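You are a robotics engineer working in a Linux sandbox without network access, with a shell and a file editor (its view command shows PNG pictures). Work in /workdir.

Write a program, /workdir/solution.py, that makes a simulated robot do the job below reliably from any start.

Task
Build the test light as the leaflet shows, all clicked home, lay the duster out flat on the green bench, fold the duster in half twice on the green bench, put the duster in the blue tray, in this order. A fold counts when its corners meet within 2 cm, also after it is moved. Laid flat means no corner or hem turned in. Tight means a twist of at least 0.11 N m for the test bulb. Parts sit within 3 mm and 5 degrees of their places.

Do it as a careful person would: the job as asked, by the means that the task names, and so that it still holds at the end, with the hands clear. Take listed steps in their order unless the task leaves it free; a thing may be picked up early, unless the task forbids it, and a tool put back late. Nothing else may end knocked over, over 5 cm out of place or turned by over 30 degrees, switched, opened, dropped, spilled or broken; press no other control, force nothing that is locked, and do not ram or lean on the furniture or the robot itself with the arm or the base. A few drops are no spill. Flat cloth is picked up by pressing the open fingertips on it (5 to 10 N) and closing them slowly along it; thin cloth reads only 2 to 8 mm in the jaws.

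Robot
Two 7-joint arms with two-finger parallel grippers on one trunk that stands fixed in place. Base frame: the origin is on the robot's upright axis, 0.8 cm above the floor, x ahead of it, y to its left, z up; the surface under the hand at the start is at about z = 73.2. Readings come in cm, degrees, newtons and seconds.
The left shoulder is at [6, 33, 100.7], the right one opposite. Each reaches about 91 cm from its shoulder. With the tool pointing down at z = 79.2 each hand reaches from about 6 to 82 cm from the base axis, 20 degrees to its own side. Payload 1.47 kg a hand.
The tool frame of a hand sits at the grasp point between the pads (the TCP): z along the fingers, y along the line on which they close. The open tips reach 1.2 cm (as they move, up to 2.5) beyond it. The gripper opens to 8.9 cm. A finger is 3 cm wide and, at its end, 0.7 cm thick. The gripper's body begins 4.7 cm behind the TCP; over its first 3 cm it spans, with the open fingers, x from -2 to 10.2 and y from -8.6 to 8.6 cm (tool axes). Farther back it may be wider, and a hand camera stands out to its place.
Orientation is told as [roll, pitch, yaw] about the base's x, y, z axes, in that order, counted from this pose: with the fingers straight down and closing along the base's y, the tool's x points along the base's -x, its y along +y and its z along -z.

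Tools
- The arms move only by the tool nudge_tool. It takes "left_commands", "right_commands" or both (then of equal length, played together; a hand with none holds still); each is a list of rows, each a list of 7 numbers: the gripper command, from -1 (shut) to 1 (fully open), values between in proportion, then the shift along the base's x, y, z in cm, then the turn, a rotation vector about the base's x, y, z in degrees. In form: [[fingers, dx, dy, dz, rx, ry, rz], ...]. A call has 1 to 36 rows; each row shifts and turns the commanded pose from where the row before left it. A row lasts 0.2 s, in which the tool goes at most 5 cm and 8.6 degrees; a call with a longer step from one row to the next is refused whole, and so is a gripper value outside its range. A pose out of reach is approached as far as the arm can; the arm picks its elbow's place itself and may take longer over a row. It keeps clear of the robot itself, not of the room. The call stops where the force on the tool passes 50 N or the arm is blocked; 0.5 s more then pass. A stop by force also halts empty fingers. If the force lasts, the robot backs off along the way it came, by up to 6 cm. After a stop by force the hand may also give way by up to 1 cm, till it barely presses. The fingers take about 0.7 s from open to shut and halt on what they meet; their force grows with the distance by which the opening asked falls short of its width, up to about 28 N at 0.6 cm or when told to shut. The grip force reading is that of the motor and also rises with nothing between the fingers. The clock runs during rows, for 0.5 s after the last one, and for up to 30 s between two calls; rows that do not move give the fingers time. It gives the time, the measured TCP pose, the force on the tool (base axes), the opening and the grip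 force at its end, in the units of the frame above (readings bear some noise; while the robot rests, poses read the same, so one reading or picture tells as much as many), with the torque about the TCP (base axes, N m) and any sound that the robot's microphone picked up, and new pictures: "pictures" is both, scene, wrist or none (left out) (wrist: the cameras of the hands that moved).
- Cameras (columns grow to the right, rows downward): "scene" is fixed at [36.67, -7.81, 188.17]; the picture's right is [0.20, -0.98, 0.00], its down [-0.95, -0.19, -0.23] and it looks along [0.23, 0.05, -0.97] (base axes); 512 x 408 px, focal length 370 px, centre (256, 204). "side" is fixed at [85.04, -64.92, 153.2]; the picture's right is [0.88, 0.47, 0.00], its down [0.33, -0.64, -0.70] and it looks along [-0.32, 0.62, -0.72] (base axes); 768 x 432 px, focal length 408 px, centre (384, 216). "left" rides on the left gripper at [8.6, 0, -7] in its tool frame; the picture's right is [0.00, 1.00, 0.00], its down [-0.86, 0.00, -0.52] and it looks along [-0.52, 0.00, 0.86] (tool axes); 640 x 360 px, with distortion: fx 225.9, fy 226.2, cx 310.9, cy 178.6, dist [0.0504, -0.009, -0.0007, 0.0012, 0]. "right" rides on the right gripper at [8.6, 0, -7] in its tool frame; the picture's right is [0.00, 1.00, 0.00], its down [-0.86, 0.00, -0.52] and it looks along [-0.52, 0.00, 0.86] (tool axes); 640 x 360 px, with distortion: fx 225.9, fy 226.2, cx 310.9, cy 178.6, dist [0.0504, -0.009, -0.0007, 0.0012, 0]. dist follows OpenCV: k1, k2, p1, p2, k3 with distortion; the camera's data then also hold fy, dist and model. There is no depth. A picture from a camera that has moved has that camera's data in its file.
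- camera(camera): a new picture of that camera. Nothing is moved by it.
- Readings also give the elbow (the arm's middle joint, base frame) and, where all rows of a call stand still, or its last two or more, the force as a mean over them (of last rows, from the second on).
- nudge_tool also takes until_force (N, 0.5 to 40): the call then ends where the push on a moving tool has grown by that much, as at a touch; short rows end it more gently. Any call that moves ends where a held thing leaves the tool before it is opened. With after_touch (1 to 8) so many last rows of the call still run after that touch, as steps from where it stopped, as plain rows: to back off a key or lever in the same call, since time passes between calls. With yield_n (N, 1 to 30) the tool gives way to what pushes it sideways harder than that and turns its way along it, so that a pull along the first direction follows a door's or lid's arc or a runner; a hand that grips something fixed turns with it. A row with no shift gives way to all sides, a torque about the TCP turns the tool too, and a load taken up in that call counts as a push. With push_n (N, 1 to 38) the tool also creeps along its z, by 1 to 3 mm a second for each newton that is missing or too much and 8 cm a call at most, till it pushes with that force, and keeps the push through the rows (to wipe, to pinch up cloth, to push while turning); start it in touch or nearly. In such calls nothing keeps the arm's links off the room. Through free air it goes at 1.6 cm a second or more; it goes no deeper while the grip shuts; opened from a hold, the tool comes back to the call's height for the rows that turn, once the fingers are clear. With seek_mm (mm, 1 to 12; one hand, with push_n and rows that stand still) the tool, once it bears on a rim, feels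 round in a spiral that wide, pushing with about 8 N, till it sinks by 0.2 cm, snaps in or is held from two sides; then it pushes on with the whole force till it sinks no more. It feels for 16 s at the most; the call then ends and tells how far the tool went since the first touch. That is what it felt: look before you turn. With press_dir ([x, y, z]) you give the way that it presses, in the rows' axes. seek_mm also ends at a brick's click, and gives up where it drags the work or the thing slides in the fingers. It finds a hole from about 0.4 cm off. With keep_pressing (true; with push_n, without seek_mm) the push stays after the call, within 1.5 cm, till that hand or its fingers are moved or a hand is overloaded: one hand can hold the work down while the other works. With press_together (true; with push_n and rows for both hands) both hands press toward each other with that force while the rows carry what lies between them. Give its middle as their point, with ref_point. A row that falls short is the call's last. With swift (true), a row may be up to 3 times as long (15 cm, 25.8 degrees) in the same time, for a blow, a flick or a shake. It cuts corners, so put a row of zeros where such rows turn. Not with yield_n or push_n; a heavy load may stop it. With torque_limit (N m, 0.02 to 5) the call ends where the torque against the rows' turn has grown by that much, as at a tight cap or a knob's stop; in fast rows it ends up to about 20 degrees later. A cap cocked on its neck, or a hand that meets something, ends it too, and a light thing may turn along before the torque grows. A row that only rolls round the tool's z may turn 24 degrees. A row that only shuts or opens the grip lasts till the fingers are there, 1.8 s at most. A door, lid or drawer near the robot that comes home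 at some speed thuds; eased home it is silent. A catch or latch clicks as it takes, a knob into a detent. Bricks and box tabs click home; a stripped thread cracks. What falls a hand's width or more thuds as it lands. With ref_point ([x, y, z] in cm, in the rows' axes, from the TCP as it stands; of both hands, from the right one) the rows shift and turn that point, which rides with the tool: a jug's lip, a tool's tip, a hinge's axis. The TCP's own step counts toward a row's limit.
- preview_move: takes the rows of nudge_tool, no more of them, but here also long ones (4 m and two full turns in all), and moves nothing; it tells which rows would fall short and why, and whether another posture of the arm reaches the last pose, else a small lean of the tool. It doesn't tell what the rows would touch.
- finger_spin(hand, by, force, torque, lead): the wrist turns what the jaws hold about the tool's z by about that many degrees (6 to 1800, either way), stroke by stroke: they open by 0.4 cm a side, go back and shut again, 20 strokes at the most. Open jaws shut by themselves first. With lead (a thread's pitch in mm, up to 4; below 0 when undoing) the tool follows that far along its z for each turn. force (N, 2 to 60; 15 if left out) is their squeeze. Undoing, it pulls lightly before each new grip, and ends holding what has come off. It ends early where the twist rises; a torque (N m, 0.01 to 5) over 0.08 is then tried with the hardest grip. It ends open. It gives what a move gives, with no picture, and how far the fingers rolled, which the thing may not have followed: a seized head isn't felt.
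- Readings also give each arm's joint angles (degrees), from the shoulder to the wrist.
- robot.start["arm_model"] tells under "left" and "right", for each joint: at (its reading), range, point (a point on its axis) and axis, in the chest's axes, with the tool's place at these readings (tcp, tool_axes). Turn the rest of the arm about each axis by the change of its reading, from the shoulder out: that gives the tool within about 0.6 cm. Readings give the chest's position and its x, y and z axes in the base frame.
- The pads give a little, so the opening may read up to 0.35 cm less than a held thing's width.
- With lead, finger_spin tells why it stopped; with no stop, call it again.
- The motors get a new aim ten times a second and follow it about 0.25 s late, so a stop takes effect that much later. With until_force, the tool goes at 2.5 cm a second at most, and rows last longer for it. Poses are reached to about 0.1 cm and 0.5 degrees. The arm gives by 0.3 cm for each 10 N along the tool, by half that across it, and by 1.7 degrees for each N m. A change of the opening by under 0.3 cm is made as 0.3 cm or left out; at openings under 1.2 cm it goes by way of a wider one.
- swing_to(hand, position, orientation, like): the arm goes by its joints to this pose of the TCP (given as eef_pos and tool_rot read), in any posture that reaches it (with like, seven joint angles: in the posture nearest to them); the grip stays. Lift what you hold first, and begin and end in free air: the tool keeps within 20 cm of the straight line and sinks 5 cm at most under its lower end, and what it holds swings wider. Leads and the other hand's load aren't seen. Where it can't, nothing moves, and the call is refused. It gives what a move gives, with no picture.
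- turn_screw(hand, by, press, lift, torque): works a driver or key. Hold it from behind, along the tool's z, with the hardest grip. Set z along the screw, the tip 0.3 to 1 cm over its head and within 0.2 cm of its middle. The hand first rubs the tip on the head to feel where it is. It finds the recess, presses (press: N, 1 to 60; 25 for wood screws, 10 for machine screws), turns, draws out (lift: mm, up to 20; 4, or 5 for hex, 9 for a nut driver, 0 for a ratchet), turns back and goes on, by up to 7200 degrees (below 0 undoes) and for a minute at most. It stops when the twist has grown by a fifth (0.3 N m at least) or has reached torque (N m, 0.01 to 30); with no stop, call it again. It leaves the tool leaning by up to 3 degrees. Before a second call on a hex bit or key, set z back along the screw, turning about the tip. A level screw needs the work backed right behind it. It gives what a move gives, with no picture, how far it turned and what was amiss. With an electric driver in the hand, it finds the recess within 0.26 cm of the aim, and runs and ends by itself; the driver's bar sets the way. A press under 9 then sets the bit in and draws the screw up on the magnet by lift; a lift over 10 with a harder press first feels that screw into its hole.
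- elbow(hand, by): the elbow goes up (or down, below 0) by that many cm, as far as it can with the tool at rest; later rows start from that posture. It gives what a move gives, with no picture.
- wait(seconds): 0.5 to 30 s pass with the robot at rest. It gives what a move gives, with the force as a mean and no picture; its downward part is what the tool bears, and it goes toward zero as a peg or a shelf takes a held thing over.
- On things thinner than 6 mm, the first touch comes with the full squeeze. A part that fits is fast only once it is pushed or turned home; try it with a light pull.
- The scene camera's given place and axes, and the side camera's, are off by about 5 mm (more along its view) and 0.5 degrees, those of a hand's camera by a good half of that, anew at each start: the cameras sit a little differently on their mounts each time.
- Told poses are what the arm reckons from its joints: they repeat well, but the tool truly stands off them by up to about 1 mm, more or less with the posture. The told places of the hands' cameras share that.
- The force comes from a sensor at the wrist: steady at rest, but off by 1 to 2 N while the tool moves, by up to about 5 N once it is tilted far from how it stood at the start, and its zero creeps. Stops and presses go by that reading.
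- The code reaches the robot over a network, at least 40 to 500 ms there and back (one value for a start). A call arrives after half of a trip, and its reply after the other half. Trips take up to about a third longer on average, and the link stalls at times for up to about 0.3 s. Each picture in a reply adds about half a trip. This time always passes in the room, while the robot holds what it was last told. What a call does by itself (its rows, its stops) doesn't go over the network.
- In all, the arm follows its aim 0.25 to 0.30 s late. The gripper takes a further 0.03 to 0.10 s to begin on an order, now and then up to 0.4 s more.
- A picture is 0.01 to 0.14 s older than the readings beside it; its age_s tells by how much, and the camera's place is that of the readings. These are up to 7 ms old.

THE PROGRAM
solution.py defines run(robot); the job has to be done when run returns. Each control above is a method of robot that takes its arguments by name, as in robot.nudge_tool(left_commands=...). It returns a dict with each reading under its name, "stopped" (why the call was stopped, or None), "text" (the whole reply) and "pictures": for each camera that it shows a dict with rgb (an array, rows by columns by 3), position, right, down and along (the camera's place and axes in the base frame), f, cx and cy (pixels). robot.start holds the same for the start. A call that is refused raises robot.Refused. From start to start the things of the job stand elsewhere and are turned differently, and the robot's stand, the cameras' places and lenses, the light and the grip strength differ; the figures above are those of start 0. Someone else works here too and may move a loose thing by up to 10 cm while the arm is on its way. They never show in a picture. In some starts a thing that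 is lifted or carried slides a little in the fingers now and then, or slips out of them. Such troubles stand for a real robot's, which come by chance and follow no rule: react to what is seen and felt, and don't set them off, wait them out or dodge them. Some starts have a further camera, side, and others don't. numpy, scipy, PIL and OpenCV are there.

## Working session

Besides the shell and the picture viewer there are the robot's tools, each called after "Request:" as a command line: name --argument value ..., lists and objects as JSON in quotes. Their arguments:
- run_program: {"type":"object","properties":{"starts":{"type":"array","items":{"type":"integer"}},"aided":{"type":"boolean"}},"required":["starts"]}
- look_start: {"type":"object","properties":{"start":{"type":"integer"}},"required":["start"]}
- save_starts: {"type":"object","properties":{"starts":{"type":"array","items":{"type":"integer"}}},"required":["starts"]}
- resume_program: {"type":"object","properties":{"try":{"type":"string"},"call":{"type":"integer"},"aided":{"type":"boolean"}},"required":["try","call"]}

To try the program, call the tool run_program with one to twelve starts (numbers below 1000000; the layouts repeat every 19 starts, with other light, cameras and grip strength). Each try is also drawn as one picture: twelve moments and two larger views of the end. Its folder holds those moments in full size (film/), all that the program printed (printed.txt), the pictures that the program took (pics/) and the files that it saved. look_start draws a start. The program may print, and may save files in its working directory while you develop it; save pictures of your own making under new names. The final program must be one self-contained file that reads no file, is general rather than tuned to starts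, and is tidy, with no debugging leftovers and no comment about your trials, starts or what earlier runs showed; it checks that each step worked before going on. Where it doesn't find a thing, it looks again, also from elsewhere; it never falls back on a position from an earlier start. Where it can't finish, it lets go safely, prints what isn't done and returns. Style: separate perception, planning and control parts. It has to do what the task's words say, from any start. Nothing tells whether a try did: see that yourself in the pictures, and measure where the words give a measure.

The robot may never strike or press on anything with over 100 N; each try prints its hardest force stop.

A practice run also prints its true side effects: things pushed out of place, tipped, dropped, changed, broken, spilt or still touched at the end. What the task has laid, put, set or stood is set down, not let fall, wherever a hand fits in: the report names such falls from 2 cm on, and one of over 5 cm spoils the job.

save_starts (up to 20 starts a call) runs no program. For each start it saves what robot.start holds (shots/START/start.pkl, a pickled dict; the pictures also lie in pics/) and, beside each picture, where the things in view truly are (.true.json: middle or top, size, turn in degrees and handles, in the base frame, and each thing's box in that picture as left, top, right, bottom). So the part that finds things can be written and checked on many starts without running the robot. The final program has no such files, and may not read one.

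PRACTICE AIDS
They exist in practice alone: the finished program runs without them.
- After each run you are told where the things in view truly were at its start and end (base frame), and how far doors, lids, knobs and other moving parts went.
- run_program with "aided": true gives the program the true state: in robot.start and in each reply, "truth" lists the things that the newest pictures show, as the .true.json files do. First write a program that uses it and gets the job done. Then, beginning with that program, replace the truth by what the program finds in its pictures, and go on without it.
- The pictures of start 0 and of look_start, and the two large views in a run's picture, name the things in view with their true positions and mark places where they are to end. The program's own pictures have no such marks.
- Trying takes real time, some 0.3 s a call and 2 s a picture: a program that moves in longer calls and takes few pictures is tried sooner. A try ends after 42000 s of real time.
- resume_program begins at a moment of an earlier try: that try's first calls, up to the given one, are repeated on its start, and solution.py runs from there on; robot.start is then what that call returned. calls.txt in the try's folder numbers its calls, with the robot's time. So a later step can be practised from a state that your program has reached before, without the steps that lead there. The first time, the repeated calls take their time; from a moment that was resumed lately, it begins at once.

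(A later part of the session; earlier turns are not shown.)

View /workdir/m.png

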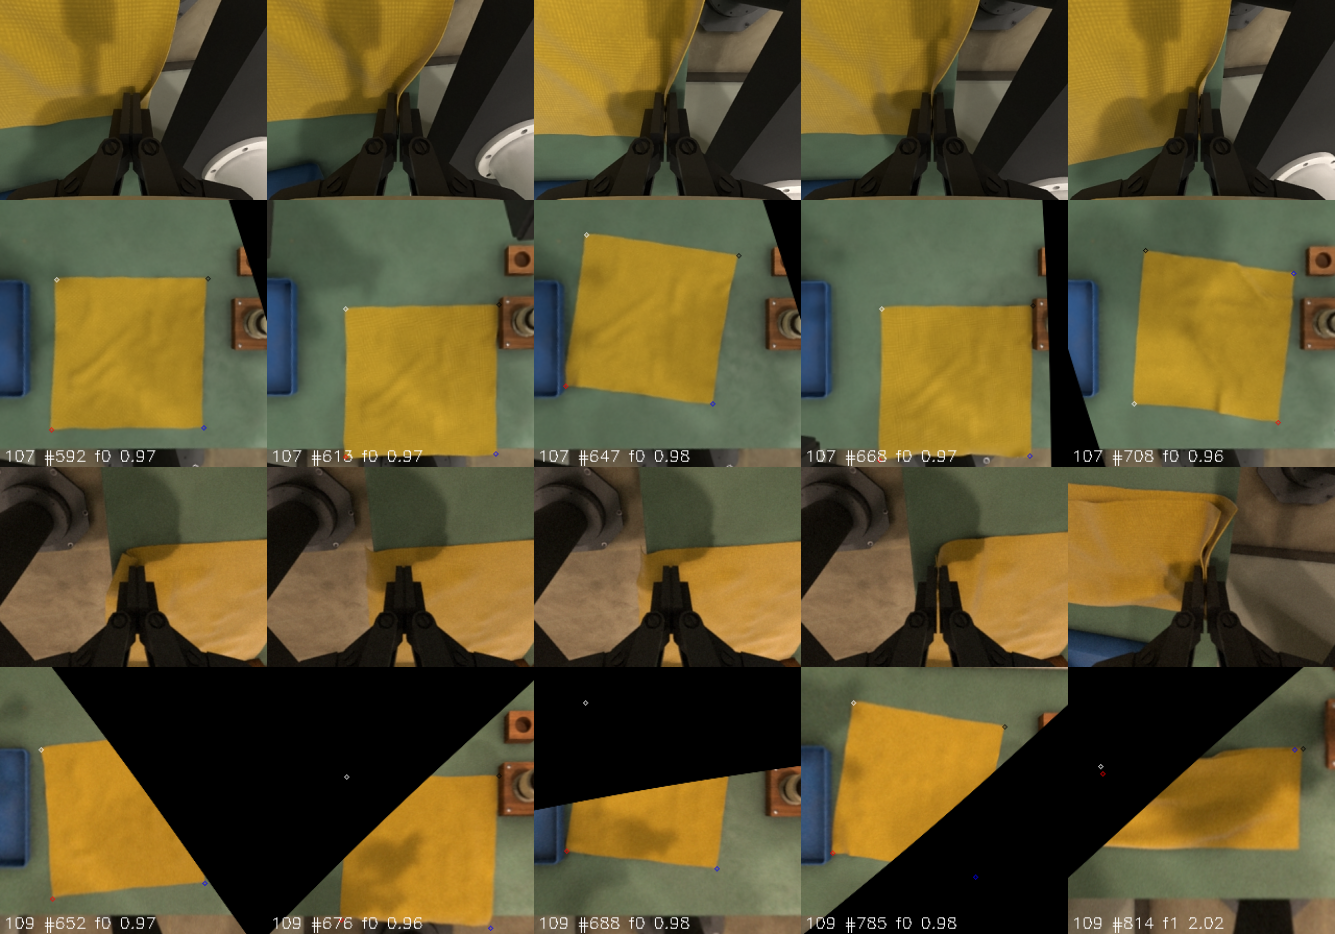

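```bash
cd /workdir && cat > dev/res5.py <<'E'
import glob,re,sys
for R in sys.argv[1:]:
  for d in sorted(glob.glob('runs/%s_*'%R),key=lambda d:int(d.split('start')[1])%19):
    L=open(d+'/log.txt').read().split('\n'); k=int(d.split('start')[1])
    for i,l in enumerate(L):
        if 'at edge' in l and 'plan' in L[i+1]:
            e=re.findall(r'-?\d+\.\d*',l); s=[x for x in L[i+2:i+5] if 'scoop' in x]; h=[x for x in L[i+2:i+8] if ' hem #' in x]
            print(R,'%3d(%2d)'%(k,k%19),e[0],e[2],e[3],e[5],L[i+1].split('plan')[1],'|',' '.join(s[0].split()[4:6]) if s else '', '|',' '.join(re.findall(r'-?\d+\.\d*',h[0])[-6:][j] for j in (0,2,3,5)) if h else '')
E
python dev/res5.py 158 160 162 165 | sort -t'(' -k2,2n -s
```

```text
158  76( 0) -23.8 0.2 -24. 0.3  l+-10:0/20:10>18 r+0:0/25:10>30 w0 c9 | 0.15 0.15 | 0.8 1.5 -0.1 0.1
158  96( 1) -23.9 0.2 -24.2 -0.1  l-24:0/15:-12>30 r-24:0/15:0>30 w-180 c64 | 0.16 0.2 | -5.8 3.2 1.2 3.7
158  77( 1) -24. 0. -23.8 0.2  l+-10:0/20:10>18 r+0:0/25:10>30 w0 c9 | 0.15 0.15 | 0.2 0.3 -1. 0.
160  77( 1) -23.8 -0. -24.1 -0.1  l+-10:0/20:10>18 r+0:0/25:10>30 w0 c9 | 0.15 0.15 | 1.5 0.9 -0.7 0.4
165 115( 1) -23.6 0.1 -23.7 0.1  l+0:0/25:10>30 r+10:10/15:10>30 w0 c14 | 0.17 0.17 | 1.5 -0. -0.8 0.7
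158  78( 2) -24.2 -0.5 -23.8 0.2  l+-10:0/20:0>30 r+0:0/25:10>18 w-180 c12 | 0.17 0.17 | 0.8 0.4 -0.8 0.2
162  97( 2) -24.1 -0.4 -23.8 0.1  l+-10:0/20:0>24r r+0:0/25:10>30 w0 c10 | 0.17 0.17 | 0.9 0.5 0. 0.3
158  79( 3) -23.9 -0.6 -23.8 0.3  l+-10:0/20:10>24 r+0:0/25:10>30 w0 c7 | 0.16 0.16 | 0.2 -0.4 -0.5 0.
162  98( 3) -24. -0.2 -23.9 0.4  l+-10:0/20:10>30 r+0:0/25:10>30 w-180 c8 | 0.17 0.17 | 1.1 0.8 -1.4 0.7
158  80( 4) -24. 0.6 -23.5 0.2  l+-10:0/20:10>30 r+0:0/25:10>30 w-180 c8 | 0.17 0.17 | 0.2 -0.3 -1.5 1.3
160  80( 4) -24.2 -0.3 -24.1 0.2  l+-10:0/20:10>30 r+0:0/25:10>30 w-180 c8 | 0.17 0.17 | 0.6 0.2 -2. 0.
162  99( 4) -23.8 0.3 -23.5 1.3  l+-10:0/20:10>30 r+0:0/25:10>30 w-180 c8 | 0.16 0.16 | 0.8 0.3 -0.5 0.5
160  81( 5) -23.9 -0.5 -23.7 0.2  l+-17:0/15:-12>30 r+0:0/25:10>24 w-180 c15 | 0.14 0.14 | 1.3 2.1 -0.4 0.1
165 100( 5) -24. -0.8 -24.2 0.  l+-17:0/15:-12>30 r+0:0/25:10>24 w-180 c16 | 0.16 0.16 | 1. 1.2 -0.2 0.
160  82( 6) -24.1 0.1 -23.5 0.2  l+-10:0/20:0>30 r+0:0/25:10>24 w-180 c10 | 0.16 0.16 | 0.9 0.5 -0.1 0.2
162 101( 6) -23.9 0.1 -24.1 0.1  l+-10:0/20:0>30 r+0:0/25:10>24 w-180 c10 | 0.16 0.16 | 1.2 0.9 -0.3 0.
160  83( 7) -23.8 0.1 -23.9 -0.1  l-0:0/25:10>18 r-0:0/15:10>30 w0 c11 | 0.15 0.15 | 
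162  83( 7) -24.3 -0.1 -24. 0.  l-0:0/25:10>24r r-0:0/15:10>24r w0 c14 | 0.15 0.15 | -1.3 0.4 0.9 -0.2
162 102( 7) -23.9 -0.4 -23.6 0.2  l-17:0/15:-12>30 r-10:0/15:10>30 w-180 c25 | 0.16 0.16 | -0.7 -0.5 1.2 1.2
158  84( 8) -23.6 0.3 -24.3 0.1  l+-10:0/20:0>30 r+0:0/25:10>30 w0 c15 | 0.15 0.15 | 1. 0.2 -0.2 -0.6
162 103( 8) -23.8 0.1 -24.4 0.1  l+-10:0/20:0>24r r+0:0/25:10>30 w0 c12 | 0.16 0.16 | 0.6 -0.1 -0.3 -0.7
158  85( 9) -23.8 0.2 -24.1 -0.1  l+0:0/25:10>18 r+0:0/25:10>30 w0 c5 | 0.17 0.17 | 0.3 -0.5 -0.3 -0.1
165 104( 9) -23.8 0.1 -24.1 0.1  l+-10:0/20:10>24r r+0:0/25:10>30 w0 c7 | 0.16 0.16 | 1.3 1.5 -0.3 0.2
160  86(10) -23.7 0.2 -24.2 -0.  l+-10:0/20:10>18 r+0:0/25:10>30 w0 c9 | 0.16 0.16 | 1.1 1.3 -0.2 0.1
165 105(10) -23.9 -0.6 -23.8 -0.  l+-10:0/20:10>24r r+0:0/25:10>30 w0 c7 | 0.16 0.16 | 1.1 1.4 -0.3 0.3
162  87(11) -23.9 0.2 -24.2 -0.  l+-10:0/20:10>30 r+0:0/25:10>30 w-180 c6 | 0.15 0.15 | 1. 0.2 -1. 0.4
165 106(11) -23.8 0.3 -24.2 -0.1  l+-10:0/20:10>30 r+0:0/25:10>30 w-180 c6 | 0.15 0.15 | 1.2 0.2 -1.1 0.7
158  88(12) -24. -0.7 -23.8 0.3  l-10:0/20:-12>30 r-24:0/15:10>30 w-180 c18 | 0.16 0.12 | -0.5 -0.4 0.6 1.9
165 107(12) -23.9 -0.6 -23.9 -0.  l-17:0/15:-12>30 r-24:0/15:10>30 w-180 c23 | 0.0 0.1 | 
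165 107(12) -24.1 0.8 -23.7 0.4  l-24:0/15:-12>30 r-10:0/15:10>30 w-180 c41 | 0.17 0.0 | 
165 107(12) -24.1 0.6 -24.3 -0.3  l-0:0/25:0>30 r-24:0/15:10>30 w-180 c73 | 0.17 0.1 | 
165 107(12) -24.3 0. -23.7 0.6  l-0:0/25:0>30 r-24:0/15:10>30 w-180 c75 | 0.17 0.0 | 
165 107(12) -23.6 0.3 -23.6 -0.  l-0:0/25:-12>30 r-24:0/15:10>30 w-180 c41 | 0.17 0.17 | -3.8 0.7 1. 1.7
160  89(13) -23.6 0.1 -23.7 0.2  l+-10:0/20:10>18 r+0:0/25:10>30 w0 c13 | 0.16 0.16 | 1.3 1.2 -0. -0.
165 108(13) -24.1 -0.2 -23.9 0.1  l+-10:0/20:10>24r r+0:0/25:10>30 w0 c9 | 0.17 0.17 | 0.9 0.7 0.2 1.1
160  90(14) -23.7 0.2 -24.2 0.1  l+-17:0/15:10>30 r+0:0/25:10>24 w-180 c8 | 0.18 0.15 | 2.1 2. -0.4 -0.7
165 109(14) -23.6 -1. -24. 0.1  l+-17:0/15:10>30 r+0:0/25:10>24r w-180 c11 | 0.0 0.17 | 
165 109(14) -23.3 -1.2 -23.6 -0.1  l+-17:0/15:10>30 r+0:0/25:10>24r w-180 c10 | 0.0 0.17 | 
165 109(14) -23.7 -1.2 -24.1 0.3  l+-17:0/15:10>30 r+0:0/25:10>24r w-180 c10 | 0.0 0.17 | 
165 109(14) -23.9 0.2 -24. -0.2  l+-17:0/15:10>30 r+0:0/25:10>30 w-180 c9 | 0.17 0.17 | 2.2 2.8 -0.8 0.3
158  91(15) -23.7 0.1 -24.1 0.1  l+-10:0/20:10>18 r+0:0/25:10>30 w0 c9 | 0.17 0.17 | 1.2 1.1 -0. 0.7
165 110(15) -23.7 0.1 -24. -0.  l+-10:0/20:10>24r r+0:0/25:10>30 w0 c7 | 0.16 0.16 | 1.3 1.3 -0.1 0.4
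160  92(16) -23.8 0.2 -23.8 0.1  l+-17:0/15:-12>12 r+0:0/25:10>30 w0 c23 | 0.21 0.17 | 0.4 1.2 -0.5 -0.3
162  92(16) -23.8 -0.3 -23.7 0.3  l+-17:0/15:-12>24r r+0:0/25:10>30 w0 c18 | 0.17 0.17 | 0.9 1.3 -0.6 0.1
160  93(17) -24.5 -4.1 -25. -3.8  l+0:0/25:10>18 r+0:0/25:10>30 w0 c18 |  | 
160  93(17) -25.4 -3.9 -24. -5.  l+0:0/25:10>18 r+0:0/25:10>30 w0 c18 |  | 
162  93(17) -23.7 0.1 -24.3 0.1  l+-10:0/20:10>24r r+0:0/25:10>30 w0 c8 | 0.16 0.16 | 1.1 1.2 -0.4 0.1
165 112(17) -23.7 0.1 -23.8 0.2  l+-10:0/20:10>24r r+0:0/25:10>30 w0 c8 | 0.17 0.17 | 1.3 1. -0.2 -0.1
160  94(18) -23.7 0.1 -24. -0.1  l+-10:0/20:0>30 r+0:0/25:10>24 w-180 c10 | 0.16 0.16 | 1. 0.5 -0.3 0.3
165 113(18) -23.8 0. -23.9 0.1  l+-10:0/20:10>24r r+0:0/25:10>30 w0 c7 | 0.16 0.16 | 1. 1.2 -0.2 0.5
```

```bash
cd /workdir && for k in 115 106 108; do sed -n '/ at edge /,$p' runs/165_start$k/log.txt | cut -c6-200 | grep -v "PRINT\|elbow"; done; python dev/strip.py 165:115 165:106 165:108; sed -n '8,30p' src/10_models.py
```

```text
  at edge #650 [-23.6  36.6   0.1] [-23.7  10.    0.1] 6.3 5.1
  plan l+0:0/25:10>30 r+10:10/15:10>30 w0 c14
  scoop #654 l 0.17 0.17 y34 z 4.0 2.7
  hem #662 [-8. 25.] [[2.7, 1.9], [0.9, 2.6]] true [[2.5, 15.5, 0.0], [0.7, -11.1, 0.0]] [ 1.5  0.  -0. ] [-0.8  0.1  0.7]
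look 115 #670 f1 1.02 v98 1 a1.00 [ 0.3 27. ] [13.1 13.5] [27.6 27.7] [[-7.1, -6.6, -7.0, -6.2], [13.1, 13.7, -13.3, -13.7], [0.0, 0.2, 0.5, 0.0]]
look 115 #679 f1 1.51 v99 1 a0.98 [-10.3  34.1] [13.1 13.4] [27.1 27.8] [[-7.0, -6.4, -6.7, -5.8], [13.0, 13.6, -13.6, -13.9], [0.0, 0.2, 0.4, -0.8]] oh1.2/1.4
  plan l+0:0/25:10>30 w180 c2
  scoop #684 l 0.76 y34 z 3.3
   #686 SHORT left hand out of reach, approached as far as the arm can: row 7 (row 7: the arm would meet the robot's body; short by 0.5 cm and 0.0 degrees)
   #687 SHORT left hand out of reach, approached as far as the arm can: row 1 (row 1: the arm would meet the robot's body; short by 1.0 cm and 0.0 degrees)
look 115 #694 f1 1.75 v103 1 a0.99 [-10.5  34.1] [13.1 13.7] [27.1 27.6] [[-6.9, -6.4, -6.9, -5.5], [13.2, 13.6, -13.6, -13.4], [0.0, 0.2, -0.3, -1.3]] oh1.4/1.4
look 115 #703 f1 1.14 v104 1 a1.00 [-10.   34.2] [13.4 13.4] [27.6 27.8] [[-6.9, -6.4, -7.3, -6.3], [13.4, 13.7, -13.5, -13.8], [-0.3, -0.1, 0.0, 0.0]] oh1.5/1.0
  plan l+0:0/25:10>30 w179 c2
  scoop #708 l 0.2 y34 z 2.1 1.1
  hem #712 [ 4. 34.] [[1.1, -1.0], [-0.6, 0.0]] true [[0.0, -6.3, 0.0], [-0.4, -7.3, 0.0]]
look 115 #717 f2 2.10 v108 1 a1.04 [-2.8 33.9] [13.9 14.1] [13.7 13.4] [[-7.3, -6.7, -6.9, -5.8], [-5.5, -6.7, -6.6, -6.8], [0.7, 0.8, 0.1, 0.0]]
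look 115 #729 f2 2.33 v110 1 a1.04 [-17.3  34. ] [13.9 14.2] [13.8 13.6] [[-7.4, -6.6, -6.7, -5.6], [-5.6, -6.8, -6.7, -6.9], [0.5, 0.7, -0.1, -0.1]] oh2.0/1.5
  plan l+0:0/25:10>18 w0 c8
  scoop #737 l 0.33 y31 z 4.7 3.6 3.4 2.1
look 115 #745 f2 2.72 v114 1 a1.04 [-1.5 54.7] [13.8 14.5] [13.5 13.6] [[-7.7, -6.2, -6.4, -5.6], [-5.2, -6.9, -6.8, -6.9], [0.8, 1.3, 0.5, 0.4]]
  at edge #583 [-23.8  36.6   0.3] [-24.2   9.8  -0.1] 5.1 5.4
  plan l+-10:0/20:10>30 r+0:0/25:10>30 w-180 c6
  scoop #587 l 0.15 0.15 y34 z 3.7 3.4
  hem #594 [-7. 27.] [[-1.1, 1.2], [-0.5, 2.0]] true [[-1.1, 15.2, 0.1], [-0.4, -11.6, 0.5]] [ 1.2 -0.1  0.2] [-1.1 -0.   0.7]
look 106 #601 f1 1.06 v93 1 a0.99 [-14.   28.4] [13.4 13.1] [27.3 28.2] [[-7.1, -6.4, -6.8, -5.9], [-13.3, -13.5, 13.3, 13.7], [0.1, 0.4, 0.5, 0.2]]
look 106 #610 f1 1.02 v94 1 a0.99 [-10.3  25.8] [13.4 13.2] [27.1 28.2] [[-7.2, -6.5, -6.9, -5.9], [-13.4, -13.7, 13.2, 13.5], [-0.1, 0.3, 0.4, 0.2]] oh1.6/1.1
  plan l-0:0/25:10>24 w180 c1
  scoop #615 l 0.19 y26 z 2.5 1.9
  hem #619 [ 3. 26.] [[-0.2, 0.1], [0.8, 0.8]] true [[-0.3, 6.9, 0.4], [-0.0, 5.9, 0.2]]
look 106 #624 f2 1.99 v98 1 a1.02 [-3.2 25.9] [14.  13.8] [13.5 13.8] [[-7.2, -6.4, -6.5, -5.6], [5.8, 6.8, 6.6, 6.9], [0.4, 0.2, 0.2, 0.1]]
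look 106 #636 f2 2.14 v100 1 a1.02 [-17.1  22. ] [14.1 13.8] [13.5 13.8] [[-7.5, -6.6, -6.6, -5.7], [5.8, 6.9, 6.6, 6.9], [0.4, 0.3, 0.2, 0.1]] oh1.8/1.2
  plan l-0:0/25:10>18 w-0 c5
  scoop #644 l 0.31 y25 z 4.7 3.7 3.5 2.2
look 106 #651 f2 2.30 v104 1 a1.00 [-1.4 55.8] [14.1 13.6] [13.2 13.5] [[-7.6, -6.6, -6.8, -5.6], [5.6, 6.9, 6.8, 6.9], [0.8, 0.6, 0.5, 0.5]]
  at edge #589 [-24.1  43.8  -0.2] [-23.9  17.1   0.1] 3.9 4.6
  plan l+-10:0/20:10>24r r+0:0/25:10>30 w0 c9
  scoop #593 l 0.17 0.17 y42 z 3.3 2.7
  hem #600 [-12.  27.] [[1.1, -1.4], [1.9, -1.0]] true [[0.8, 12.3, -0.0], [1.9, -14.9, -0.0]] [0.9 0.  0.7] [0.2 0.  1.1]
look 108 #607 f1 1.76 v102 1 a0.98 [-4.  25.7] [13.4 13.3] [26.9 27.4] [[-6.6, -6.0, -6.9, -6.4], [13.5, -12.5, -13.8, 13.5], [0.1, 0.8, -0.0, -0.0]]
look 108 #619 f1 1.68 v104 1 a0.98 [-10.5  20.1] [13.4 13.4] [27.1 27.3] [[-6.8, -5.9, -6.7, -6.6], [13.4, -12.6, -13.8, 13.3], [-0.2, 0.8, -0.0, -0.4]] oh1.7/1.4
  plan l-0:0/25:10>30 w179 c1
  scoop #624 l 0.2 y20 z 2.5 1.8
  hem #628 [ 3. 20.] [[0.2, -0.6], [-0.0, 0.1]] true [[-1.1, -5.9, 0.8], [0.2, -6.7, -0.0]]
look 108 #633 f2 1.62 v108 1 a1.00 [-3.4 19.8] [13.8 13.6] [13.4 13.5] [[-6.5, -5.8, -6.4, -6.6], [-6.7, -5.7, -6.9, -6.1], [1.4, 0.7, -0.0, 1.4]]
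look 108 #645 f2 1.69 v110 1 a1.00 [-17.3  17.9] [14.  13.9] [13.1 13.6] [[-6.6, -5.7, -6.2, -6.7], [-6.9, -5.8, -7.1, -6.3], [0.9, 0.5, -0.5, 0.9]] oh1.8/1.6
  plan l-0:0/25:10>18 w-0 c5
  scoop #654 l 0.31 y15 z 3.6 3.4 2.6 2.0
look 108 #663 f2 1.73 v114 1 a0.97 [-1.1 54.2] [13.7 13.5] [13.1 13.2] [[-6.6, -5.7, -6.9, -6.6], [-6.7, -5.6, -6.7, -6.1], [1.4, 0.9, 0.6, 1.3]]
ARM_STIFFNESS = 4.5e4  # N cm per radian, about the shoulder.
BOARD_SIZE = np.array([9.0, 18.0, 2.2])
RIM_TOP = 2.8
USUAL_BENCH_HEIGHT = 74
BULB_PITCH = 0.36
TIGHT_TWIST = 0.11  # N m.
DUSTER_SIDE = 27.4
FOLDED_LENGTHS = 27.3, 13.2  # The duster's least length after one and two folds.
TUG_OPENING, TURN_OPENING = 1.5, 7.5
THIN_OVERHANG, THICK_OVERHANG = 1.45, 1.75  # How far a single and a folded hem jut over the bench's edge to be scooped up.
CORNER_INSETS = 1.7, 4.5, 7  # How far from its side the flat duster is held; the less the better.
STOW_ASIDE = 3.0  # How far from the middle of its hem the folded duster is held.
GRIP_DEPTH = 2.2  # How much of the duster a scoop takes between the fingers.
GRIP_READINGS = (0.1, 0.28), (0.172, 0.33), (0.28, 0.5)  # What the jaws read on a smooth hem after no, one and two folds.
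HEM_RUN = 3.0  # How far the hands have gone when the lower hem of the hanging duster comes to rest.
PRESS_HEIGHT = 0.4  # From here the fingertips feel their way down onto the cloth.
TRAY_SIDE, TRAY_HEIGHT, TRAY_FLOOR = 20.0, 2.8, 0.4
CLUTTER_EDGE_HEIGHT, CLUTTER_HEIGHT = 3.6, 7
LEAFLET_HEIGHT, LEAFLET_SLOPE = 28, 2.5
BACK_ROW = 44  # From this far behind the bench's front edge, things may rise as the leaflet does.


def tip_reach(opening):
```

View /workdir/m.png

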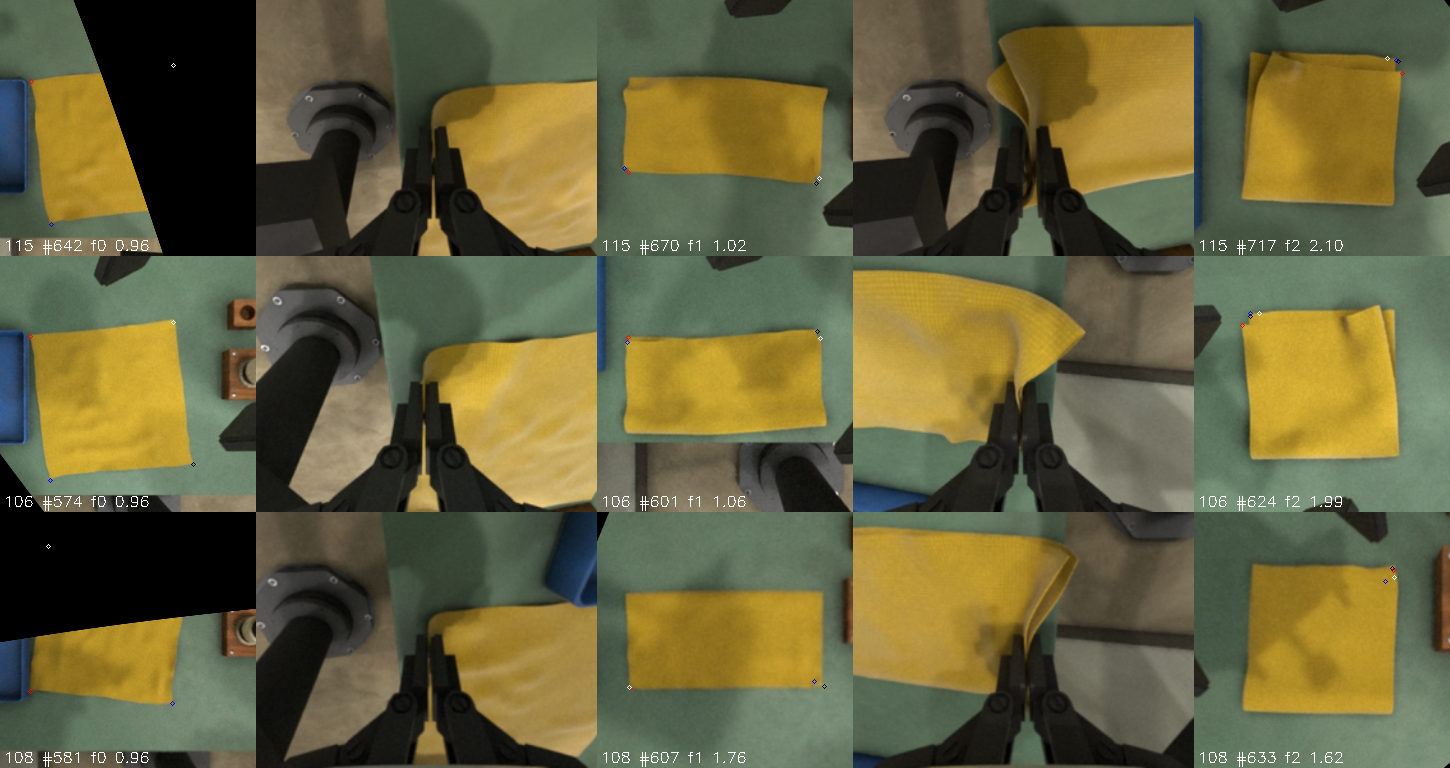

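```bash
cd /workdir; cat dev/res4.py; python dev/res4.py 160 162 165 2>&1 | tail -45
```

```text
import sys,re,ast; sys.path.insert(0,'dev')
from lib import *
np.set_printoptions(precision=1,suppress=True,linewidth=200,sign=' ',floatmode='fixed')
for d in sorted(sum((glob.glob('runs/%s_*'%a) for a in sys.argv[1:]),[])):
    L=open(d+'/log.txt').read().split('\n'); fs=sorted(glob.glob(d+'/v/*.pkl'))
    i=next((i for i,l in enumerate(L) if ' look ' in l and ' f1 ' in l),None)
    if not i: continue
    j=max(k for k in range(i) if ' look ' in L[k]); v0,v3=(int(L[k].split()[6][1:])-1 for k in (j,i))
    D=[pickle.load(open(fs[k],'rb')) for k in (v0+2,v0+3,v0+4,v3)]; F=D[0]['frame']
    C=[apply(inverse(F),x['truth']['duster']['own_corners']) for x in D]; o=np.lexsort((-C[1][:,1],C[1][:,2]<4)); C=[c[o] for c in C]
    e=[l for l in L[j:i] if 'at edge' in l][0]; E=np.array([x[1:-1].split() for x in re.findall(r'\[.*?\]',e)],float)
    H=np.array([x['tool'][:3,3] for x in D[1:3]]); s=np.array([1,-1])
    p=[l for l in L[j:i] if ' plan ' in l][0].split()[2:5]; g=[l for l in L[j:i] if ' scoop ' in l][0].split()[4:6]
    print(d[5:].replace('_start',' '),p[0][1:].ljust(17),p[1][1:4],p[2][1:2],'%.2f'%float(g[0]),'oh',-22.5-E[:,0],E[:,2],'inset',s*(E[:,1]-H[:,1]),s*(C[0][:2,1]-H[:,1]),s*(C[1][:2,1]-H[:,1]),'z',C[0][:2,2],'dy',C[3][:2,1]-C[3][2:,1],'dz',C[3][:2,2]-C[3][2:,2])
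160 77 +-10:0/20:10>18   +0: 0 0.15 oh [ 1.3  1.6] [-0.0 -0.1] inset [-1.7  5.4] [-2.3  4.5] [ 1.4  0.6] z [ 2.9  3.3] dy [ 0.5  0.9] dz [ 0.5  0.1]
160 80 +-10:0/20:10>30   +0: - 0.17 oh [ 1.7  1.6] [-0.3  0.2] inset [ 5.4 -1.4] [ 4.6 -2.1] [ 0.4  1.8] z [ 3.7  4.1] dy [-1.3 -0.5] dz [ 0.4  0.0]
160 81 +-17:0/15:-12>30  +0: - 0.14 oh [ 1.4  1.2] [-0.5  0.2] inset [ 5.1 -1.8] [ 4.7 -3.1] [ 1.2  0.3] z [ 1.8  3.7] dy [-0.3  0.7] dz [ 0.2  0.1]
160 82 +-10:0/20:0>30    +0: - 0.16 oh [ 1.6  1.0] [ 0.1  0.2] inset [ 5.3 -1.6] [ 4.5 -3.3] [ 0.9  0.2] z [ 3.3  3.7] dy [-0.0  0.6] dz [ 0.1  0.1]
160 86 +-10:0/20:10>18   +0: 0 0.16 oh [ 1.2  1.7] [ 0.2 -0.0] inset [ 5.4 -1.4] [ 4.4 -3.2] [ 1.0  0.2] z [ 2.5  3.8] dy [-0.2  0.6] dz [ 0.1  0.1]
160 89 +-10:0/20:10>18   +0: 0 0.16 oh [ 1.1  1.2] [ 0.1  0.2] inset [ 5.5 -1.6] [ 4.8 -3.4] [ 1.2  0.1] z [ 2.7  3.9] dy [-0.1  0.6] dz [ 0.0  0.5]
160 90 +-17:0/15:10>30   +0: - 0.18 oh [ 1.2  1.7] [ 0.2  0.1] inset [-1.3  5.3] [-1.5  3.9] [ 2.0  0.4] z [ 1.9  4.6] dy [ 0.1  0.5] dz [ 1.4  0.1]
160 92 +-17:0/15:-12>12  +0: 0 0.21 oh [ 1.3  1.3] [ 0.2  0.1] inset [ 1.5  2.0] [ 0.3  0.6] [ 0.4  0.4] z [ 2.7  4.1] dy [-0.5 -0.1] dz [ 0.7  0.0]
160 94 +-10:0/20:0>30    +0: - 0.16 oh [ 1.2  1.5] [ 0.1 -0.1] inset [ 2.1  1.4] [ 1.1  0.2] [ 1.0  0.2] z [ 3.5  3.5] dy [-0.0  0.3] dz [ 0.1  0.1]
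162 101 +-10:0/20:0>30    +0: - 0.16 oh [ 1.4  1.6] [ 0.1  0.1] inset [ 5.5 -1.9] [ 4.7 -3.2] [ 1.1  0.3] z [ 3.0  3.8] dy [ 0.2  0.6] dz [ 0.1  0.1]
162 102 -17:0/15:-12>30   -10 - 0.16 oh [ 1.4  1.1] [-0.4  0.2] inset [-1.6  5.7] [-3.0  5.0] [ 0.6  1.1] z [ 4.4  2.8] dy [-0.1  0.7] dz [ 0.3  0.3]
162 103 +-10:0/20:0>24r   +0: 0 0.16 oh [ 1.3  1.9] [ 0.1  0.1] inset [ 5.7 -1.7] [ 3.9 -3.1] [ 0.5  0.3] z [ 4.1  4.6] dy [ 0.1  0.7] dz [ 0.1  0.1]
162 83 -0:0/25:10>24r    -0: 0 0.15 oh [ 1.8  1.5] [-0.1  0.0] inset [-1.6  5.4] [-2.4  4.5] [ 1.1  0.8] z [ 3.5  4.1] dy [ 0.2  0.7] dz [ 0.1  0.4]
162 87 +-10:0/20:10>30   +0: - 0.15 oh [ 1.4  1.7] [ 0.2 -0.0] inset [-1.7  5.2] [-2.6  4.6] [ 1.0  0.9] z [ 3.6  3.5] dy [-0.1  0.3] dz [ 0.2  0.0]
162 92 +-17:0/15:-12>24r +0: 0 0.17 oh [ 1.3  1.2] [-0.3  0.3] inset [ 1.7  2.0] [ 0.9  0.6] [ 0.8  0.5] z [ 2.5  3.9] dy [-0.2  0.6] dz [ 0.1  0.2]
162 93 +-10:0/20:10>24r  +0: 0 0.16 oh [ 1.2  1.8] [ 0.1  0.1] inset [ 5.6 -1.7] [ 4.7 -3.2] [ 1.0  0.2] z [ 2.8  3.7] dy [ 0.1  1.0] dz [ 0.1  0.1]
162 97 +-10:0/20:0>24r   +0: 0 0.17 oh [ 1.6  1.3] [-0.4  0.1] inset [ 1.7  2.1] [ 1.0  0.0] [ 0.9 -0.0] z [ 3.6  3.6] dy [ 0.2  0.5] dz [ 0.1  0.1]
162 98 +-10:0/20:10>30   +0: - 0.17 oh [ 1.5  1.4] [-0.2  0.4] inset [ 1.8  1.9] [ 1.1  1.6] [ 1.0  1.5] z [ 3.0  3.0] dy [-0.2 -0.1] dz [ 0.3  0.1]
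162 99 +-10:0/20:10>30   +0: - 0.16 oh [ 1.3  1.0] [ 0.3  1.3] inset [ 5.3 -2.1] [ 4.5 -3.1] [ 0.7  0.5] z [ 3.6  3.5] dy [-0.2  0.1] dz [ 0.4  0.0]
165 100 +-17:0/15:-12>30  +0: - 0.16 oh [ 1.5  1.7] [-0.8  0.0] inset [ 5.1 -1.3] [ 4.2 -3.0] [ 1.0  0.1] z [ 2.6  3.6] dy [-0.4  0.5] dz [ 0.7  0.1]
165 104 +-10:0/20:10>24r  +0: 0 0.16 oh [ 1.3  1.6] [ 0.1  0.1] inset [ 5.8 -1.9] [ 5.1 -3.4] [ 1.3  0.3] z [ 2.3  3.7] dy [ 0.2  0.7] dz [ 0.2  0.1]
165 105 +-10:0/20:10>24r  +0: 0 0.16 oh [ 1.4  1.3] [-0.6 -0.0] inset [ 5.8 -2.1] [ 4.7 -3.5] [ 1.0  0.2] z [ 2.5  3.5] dy [-0.3  0.6] dz [ 0.1  0.2]
165 106 +-10:0/20:10>30   +0: - 0.15 oh [ 1.3  1.7] [ 0.3 -0.1] inset [-1.4  5.4] [-2.4  4.7] [ 1.0  1.0] z [ 3.7  3.4] dy [ 0.2  0.4] dz [ 0.3  0.3]
165 107 -0:0/25:-12>30    -24 - 0.17 oh [ 1.1  1.1] [ 0.3 -0.0] inset [ 0.4  5.8] [ 0.2  5.2] [ 4.1  0.9] z [ 3.2  2.5] dy [-0.3  0.8] dz [ 0.1 -0.1]
165 108 +-10:0/20:10>24r  +0: 0 0.17 oh [ 1.6  1.4] [-0.2  0.1] inset [ 5.5 -1.9] [ 4.7 -4.0] [ 0.8 -0.2] z [ 3.3  2.7] dy [-0.1  1.3] dz [ 0.1  0.8]
165 109 +-17:0/15:10>30   +0: - 0.17 oh [ 1.4  1.5] [ 0.2 -0.2] inset [-1.9  5.7] [-1.7  4.8] [ 2.0  0.8] z [ 1.2  3.6] dy [-0.3  1.1] dz [ 1.8  0.2]
165 110 +-10:0/20:10>24r  +0: 0 0.16 oh [ 1.2  1.5] [ 0.1 -0.0] inset [ 5.4 -1.5] [ 4.6 -3.3] [ 1.1 -0.0] z [ 2.4  3.3] dy [-0.2  0.5] dz [ 0.5  0.6]
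165 112 +-10:0/20:10>24r  +0: 0 0.17 oh [ 1.2  1.3] [ 0.1  0.2] inset [ 5.5 -1.8] [ 4.9 -3.3] [ 1.2  0.2] z [ 2.9  3.9] dy [-0.1  0.6] dz [ 0.1  0.1]
165 113 +-10:0/20:10>24r  +0: 0 0.16 oh [ 1.3  1.4] [ 0.0  0.1] inset [ 1.9  1.8] [ 0.9  0.3] [ 0.9  0.2] z [ 2.6  3.1] dy [-0.2  0.5] dz [ 0.4  0.1]
165 115 +0:0/25:10>30     +10 0 0.17 oh [ 1.1  1.2] [ 0.1  0.1] inset [ 0.4  2.7] [-0.2  2.3] [ 1.4  0.6] z [ 4.0  2.7] dy [ 0.6  0.5] dz [ 0.2  0.5]
```

```bash
cd /workdir && cat > dev/res6.py <<'E'
import sys,re,ast; sys.path.insert(0,'dev')
from lib import *
np.set_printoptions(precision=1,suppress=True,linewidth=200,sign=' ',floatmode='fixed')
rows=[]
for d in sorted(sum((glob.glob('runs/%s_*'%a) for a in sys.argv[1:]),[])):
    L=open(d+'/log.txt').read().split('\n'); fs=sorted(glob.glob(d+'/v/*.pkl'))
    i=next((i for i,l in enumerate(L) if ' look ' in l and ' f2 ' in l),None)
    if not i: continue
    j=max(k for k in range(i) if ' look ' in L[k]); e=max(k for k,l in enumerate(L) if ' look ' in l); v0,v3=(int(L[k].split()[6][1:])-1 for k in (j,i))
    D=[pickle.load(open(fs[k],'rb')) for k in (v0,v0+3,v3)]; F=D[0]['frame']
    C=[apply(inverse(F),x['truth']['duster']['own_corners']) for x in D]; o=np.argsort(C[0][:,0]); C=[c[o] for c in C]
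    H=D[1]['tool'][:3,3]; s=np.sign(C[0][:,1].mean()-H[1])
    h=[l for l in L[j:i] if ' hem ' in l][0]; off=np.array(ast.literal_eval(re.search(r'\[\[.*?\]\]',h).group()))
    p=[l for l in L[j:i] if ' plan ' in l][0].split()[2]
    y=[s*(c[:,1]-H[1]) for c in C]; wfar=13.7+off[0,1]-off[1,1]
    side=y[2][:2].mean()-y[2][2:].mean(); over=C[2][:2,0].mean()-C[2][2:,0].mean()
    rows.append((side,over,s*off[:,1].mean(),wfar,y[0][:2].mean(),y[1][:2].mean(),y[1][2:].mean(),y[2][:2].mean(),-22.5-C[0][:2,0].mean(),s*(1 if p[1]=='+' else -1),off[int(s<0),0]-off[:,0].mean(),C[1][:2,0].mean()-H[0]))
    print(d[5:].replace('_start',' ').ljust(7),p[1:4],p[-2:],'%+d'%s,'y0',y[0],'held',y[1][:2],'shift %+.1f'%(s*off[:,1].mean()),'w%.1f'%wfar,'side %+.1f over %+.1f'%(side,over),L[i].split()[5],L[e].split()[5])
R=np.array(rows); np.save('/tmp/R.npy',R); np.set_printoptions(precision=2); print(R.mean(0),R.std(0)); print(np.corrcoef(R.T)[:2])
E
python dev/res6.py 158 160 162 165
```

```text
158 76  -0: 24 -1 y0 [ 6.8  6.8  6.7  7.0] held [ 6.6  6.0] shift +0.4 w12.9 side +0.4 over +0.6 1.12 1.02
158 78  -0: 30 -1 y0 [ 7.2  7.0  6.6  6.3] held [ 6.4  6.2] shift -0.0 w13.7 side -0.2 over +1.6 1.97 1.71
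158 79  -10 18 -1 y0 [ 7.1  6.2  7.1  7.2] held [ 5.9  5.9] shift -0.1 w13.0 side +0.0 over +1.3 1.75 1.66
158 84  -0: 30 -1 y0 [ 6.7  6.6  7.1  6.7] held [ 6.4  6.5] shift -0.3 w13.4 side -0.8 over +1.5 2.59 2.69
158 85  -10 24 -1 y0 [ 7.0  6.0  7.1  7.0] held [ 6.9  6.0] shift +0.5 w13.0 side +0.2 over +0.8 1.44 1.56
158 88  -0: 30 +1 y0 [ 6.7  7.3  6.1  6.8] held [ 6.0  6.6] shift +0.2 w13.3 side +0.2 over +0.8 1.28 1.50
158 91  -10 24 -1 y0 [ 7.0  6.8  6.9  7.1] held [ 6.8  5.4] shift +0.7 w12.8 side +0.4 over +0.4 0.99 0.82
158 96  +0: 24 -1 y0 [ 6.3  6.8 -0.2  6.1] held [ 5.8  4.6] shift +0.3 w12.6 side +2.7 over +1.6 6.67 6.70
160 77  +-1 30 +1 y0 [ 6.1  7.0  7.1  5.9] held [ 3.7  7.0] shift +0.7 w12.6 side +0.3 over +0.3 1.85 1.42
160 80  -0: 30 -1 y0 [ 6.8  7.5  6.9  5.8] held [ 6.0  6.4] shift -0.7 w13.2 side -0.5 over +1.6 3.02 3.05
160 81  +0: 24 -1 y0 [ 7.0  6.4  5.9  6.4] held [ 6.7  6.0] shift -0.0 w12.9 side +0.3 over +0.5 1.03 0.77
160 82  -0: 30 -1 y0 [ 7.0  6.8  7.0  6.4] held [ 6.3  6.3] shift -0.0 w13.9 side -0.1 over +0.5 0.73 0.68
160 86  -0: 30 -1 y0 [ 6.7  6.3  7.1  7.2] held [ 6.8  6.2] shift +0.3 w13.1 side -0.0 over -0.2 1.00 0.81
160 89  -0: 30 -1 y0 [ 6.6  6.2  6.9  6.9] held [ 6.3  6.2] shift +0.1 w13.0 side -0.1 over -0.5 0.98 1.28
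160 90  -0: 24 +1 y0 [ 6.0  6.6  6.8  6.5] held [ 5.4  6.1] shift -0.2 w13.1 side -0.5 over +0.0 1.92 1.22
160 92  -10 30 +1 y0 [ 6.9  6.0  5.3  7.1] held [ 6.4  6.2] shift -0.2 w12.4 side -0.1 over -0.3 2.78 2.24
160 94  -0: 30 -1 y0 [ 7.4  7.0  6.9  6.4] held [ 6.3  6.0] shift -0.0 w13.7 side -0.5 over +0.3 1.08 0.57
162 101 -0: 30 -1 y0 [ 7.0  6.9  6.6  6.7] held [ 6.4  6.3] shift +0.1 w13.5 side -0.3 over +0.4 0.70 0.66
162 102 -0: 30 +1 y0 [ 6.6  7.2  6.8  7.0] held [ 5.7  5.7] shift +0.3 w13.3 side +0.0 over -0.4 1.03 0.77
162 103 -0: 30 -1 y0 [ 7.0  6.5  7.3  6.7] held [ 5.4  6.7] shift +0.1 w13.7 side +0.1 over -0.0 0.84 0.83
162 83  -0: 30 +1 y0 [ 6.9  7.0  7.0  7.1] held [ 5.9  5.3] shift +0.2 w13.2 side +0.2 over -0.3 0.52 0.37
162 87  -0: 24 +1 y0 [ 7.3  6.8  7.0  6.1] held [ 7.0  6.3] shift +0.3 w12.7 side +0.6 over -0.0 1.46 1.06
162 92  -10 30 -1 y0 [ 6.4  6.5  6.8  6.9] held [ 5.8  4.4] shift +0.3 w13.1 side -0.2 over -0.2 0.89 1.21
162 93  -0: 30 -1 y0 [ 6.2  6.5  6.7  7.2] held [ 6.3  6.5] shift +0.4 w12.9 side -0.1 over +0.2 1.04 0.93
162 97  -0: 30 +1 y0 [ 7.0  7.1  6.6  6.7] held [ 6.9  6.9] shift -0.0 w12.6 side -0.1 over +1.4 1.62 1.52
162 98  -0: 30 +1 y0 [ 6.8  6.9  5.9  6.6] held [ 6.6  6.3] shift +0.0 w12.9 side +0.0 over -0.0 0.81 0.64
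162 99  -0: 30 +1 y0 [ 7.1  6.8  6.6  6.5] held [ 6.9  6.3] shift +0.0 w12.7 side +0.2 over +0.2 0.86 0.81
165 100 +0: 30 -1 y0 [ 7.0  7.0  6.1  6.2] held [ 6.6  6.6] shift +0.2 w13.1 side +0.3 over +0.1 0.57 0.32
165 104 -10 24 -1 y0 [ 6.1  6.7  6.9  6.9] held [ 6.2  6.5] shift +0.5 w12.9 side -0.1 over +0.1 0.95 1.03
165 105 -0: 30 -1 y0 [ 6.6  6.4  7.1  7.3] held [ 6.9  6.2] shift +0.5 w12.9 side -0.4 over -0.4 1.35 1.31
165 106 -0: 24 +1 y0 [ 6.6  7.2  6.8  5.9] held [ 6.4  7.3] shift +0.5 w13.0 side +0.8 over -0.5 1.99 2.30
165 107 -0: 30 -1 y0 [ 7.0  6.7  5.4  7.1] held [ 6.7  6.3] shift -0.4 w14.6 side -0.2 over -0.0 1.75 1.81
165 108 -0: 30 -1 y0 [ 6.6  6.4  6.2  7.0] held [ 5.8  6.8] shift +0.2 w13.0 side +0.5 over +0.1 1.62 1.73
165 109 -0: 24 -1 y0 [ 6.8  6.7  3.4  6.3] held [ 6.7  6.4] shift -0.3 w13.3 side +1.4 over -0.3 3.37 2.82
165 110 -10 24 -1 y0 [ 6.5  6.5  7.1  7.4] held [ 6.2  5.5] shift +0.5 w12.9 side +0.1 over -0.5 1.09 1.22
165 112 -0: 30 -1 y0 [ 6.6  6.9  6.9  7.2] held [ 6.7  6.6] shift +0.4 w12.9 side +0.4 over -0.4 1.06 0.95
165 113 -0: 24 -1 y0 [ 6.8  6.5  6.8  7.2] held [ 6.9  6.3] shift +0.5 w12.8 side +0.4 over +0.2 0.86 0.54
165 115 +0: 30 -1 y0 [ 6.2  6.8  7.6  6.6] held [ 6.7  4.4] shift +0.5 w12.7 side +0.6 over -0.6 2.10 2.72
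[ 0.15  0.25  0.17 13.09  6.73  6.22  6.57  6.74  1.34  0.26 -0.32  1.12] [ 0.58  0.64  0.30  0.42  0.25  0.43  0.72  0.49  0.19  0.96  0.24  1.14]
[[ 1.00 -0.00  0.32 -0.35 -0.07 -0.19 -0.75  0.06 -0.23 -0.28 -0.37  0.01]
 [-0.00  1.00 -0.39  0.09  0.32  0.03 -0.34 -0.50  0.46  0.10 -0.20  0.24]]
```

```bash
cd /workdir && cat > dev/res7.py <<'E'
import sys,re,ast; sys.path.insert(0,'dev')
from lib import *
np.set_printoptions(precision=1,suppress=True,linewidth=200,sign=' ',floatmode='fixed')
out=[]
for d in sorted(sum((glob.glob('runs/%s_*'%a) for a in sys.argv[1:]),[])):
    L=open(d+'/log.txt').read().split('\n'); fs=sorted(glob.glob(d+'/v/*.pkl'))
    i=next((i for i,l in enumerate(L) if ' look ' in l and ' f1 ' in l),None)
    if not i: continue
    j=max(k for k in range(i) if ' look ' in L[k]); v0,v3=(int(L[k].split()[6][1:])-1 for k in (j,i))
    D=[pickle.load(open(fs[k],'rb')) for k in (v0+3,v3)]; F=D[0]['frame']
    C=[apply(inverse(F),x['truth']['duster']['own_corners']) for x in D]; o=np.lexsort((-C[0][:,1],C[0][:,2]<4)); C=[c[o] for c in C]
    p=[l for l in L[j:i] if ' plan ' in l][0].split()[2:5]; s=-1 if p[2][1]=='0' else 1
    h=[l for l in L[j:i] if ' hem ' in l][0]; g=np.array(re.findall(r'-?\d+\.\d*',h)[-6:],float)
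    over=s*(C[1][:2,0]-C[1][2:,0]); out.append((p[2],p[0],p[1],d[5:],over,g[[2,5]],C[1][:2,1]-C[1][2:,1]))
for x in sorted(out,key=lambda x:x[:3]): print(x[0][:2],x[1][1:].ljust(18),x[2][1:].ljust(14),x[3].split('start')[1].rjust(3),'over',x[4],'grip',x[5])
for w in ('w0','w-180'):
    A=np.array([np.r_[x[4],x[6]] for x in out if x[0]==w and abs(x[4]).max()<1.7]); print(w,np.round(A.mean(0),2).tolist(),np.round(A.std(0),2).tolist())
E
python dev/res7.py 160 161 162 165
```

```text
w- +-10:0/20:0>30     +0:0/25:10>24   82 over [ 0.6 -0.2] grip [ 0.5  0.2]
w- +-10:0/20:0>30     +0:0/25:10>24   94 over [ 0.5 -0.3] grip [ 0.5  0.3]
w- +-10:0/20:0>30     +0:0/25:10>24  101 over [ 0.0 -0.1] grip [ 0.9  0.0]
w- +-10:0/20:10>30    +0:0/25:10>30   80 over [ 0.9 -0.7] grip [ 0.2  0.0]
w- +-10:0/20:10>30    +0:0/25:10>30   87 over [-0.5  0.9] grip [ 0.2  0.4]
w- +-10:0/20:10>30    +0:0/25:10>30   98 over [ 0.0 -0.7] grip [ 0.8  0.7]
w- +-10:0/20:10>30    +0:0/25:10>30   99 over [-0.2  0.1] grip [ 0.3  0.5]
w- +-10:0/20:10>30    +0:0/25:10>30  106 over [-0.6  0.9] grip [ 0.2  0.7]
w- +-17:0/15:-12>30   +0:0/25:10>24   81 over [-0.6 -0.6] grip [ 2.1  0.1]
w- +-17:0/15:-12>30   +0:0/25:10>24  100 over [-0.3  0.1] grip [ 1.2  0.0]
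w- +-17:0/15:10>30    +0:0/25:10>24   90 over [-0.6  0.4] grip [ 2.0 -0.7]
w- +-17:0/15:10>30    +0:0/25:10>30  109 over [-0.9 -0.2] grip [ 2.8  0.3]
w- -0:0/25:-12>30     -24:0/15:10>30 107 over [-1.8 -0.4] grip [ 0.7  1.7]
w- -17:0/15:-12>30    -10:0/15:10>30 102 over [ 0.5 -0.3] grip [-0.5  1.2]
w0 +-10:0/20:0>24r    +0:0/25:10>30  103 over [ 0.5  0.7] grip [-0.1 -0.7]
w0 +-10:0/20:0>24r    +0:0/25:10>30   97 over [ 0.1  0.0] grip [ 0.5  0.3]
w0 +-10:0/20:10>18    +0:0/25:10>30   77 over [-1.1  0.7] grip [ 0.9  0.4]
w0 +-10:0/20:10>18    +0:0/25:10>30   86 over [-0.3 -0.0] grip [ 1.3  0.1]
w0 +-10:0/20:10>18    +0:0/25:10>30   89 over [ 0.4  0.2] grip [ 1.2 -0.0]
w0 +-10:0/20:10>24r   +0:0/25:10>30   72 over [ 0.0 -0.1] grip [ 0.8 -0.0]
w0 +-10:0/20:10>24r   +0:0/25:10>30   93 over [-0.3 -0.3] grip [ 1.2  0.1]
w0 +-10:0/20:10>24r   +0:0/25:10>30  104 over [-0.7 -0.0] grip [ 1.5  0.2]
w0 +-10:0/20:10>24r   +0:0/25:10>30  105 over [-0.2 -0.1] grip [ 1.4  0.3]
w0 +-10:0/20:10>24r   +0:0/25:10>30  108 over [ 0.2 -0.8] grip [ 0.7  1.1]
w0 +-10:0/20:10>24r   +0:0/25:10>30  110 over [-0.0 -0.2] grip [ 1.3  0.4]
w0 +-10:0/20:10>24r   +0:0/25:10>30  112 over [ 0.3 -0.3] grip [ 1.0 -0.1]
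w0 +-10:0/20:10>24r   +0:0/25:10>30  113 over [-0.4 -0.2] grip [ 1.2  0.5]
w0 +-17:0/15:-12>12   +0:0/25:10>30   92 over [-1.8  1.0] grip [ 1.2 -0.3]
w0 +-17:0/15:-12>24r  +0:0/25:10>30   92 over [ 0.0 -0.1] grip [ 1.3  0.1]
w0 +0:0/25:10>30      +10:10/15:10>30 115 over [-0.5  0.8] grip [-0.0  0.7]
w0 -0:0/25:10>24r     -0:0/15:10>24r  83 over [ 0.2  0.1] grip [ 0.4 -0.2]
w0 [-0.12, 0.01, 0.05, 0.69] [0.42, 0.4, 0.25, 0.21]
w-180 [-0.09, -0.06, -0.19, 0.39] [0.54, 0.51, 0.36, 0.39]
```

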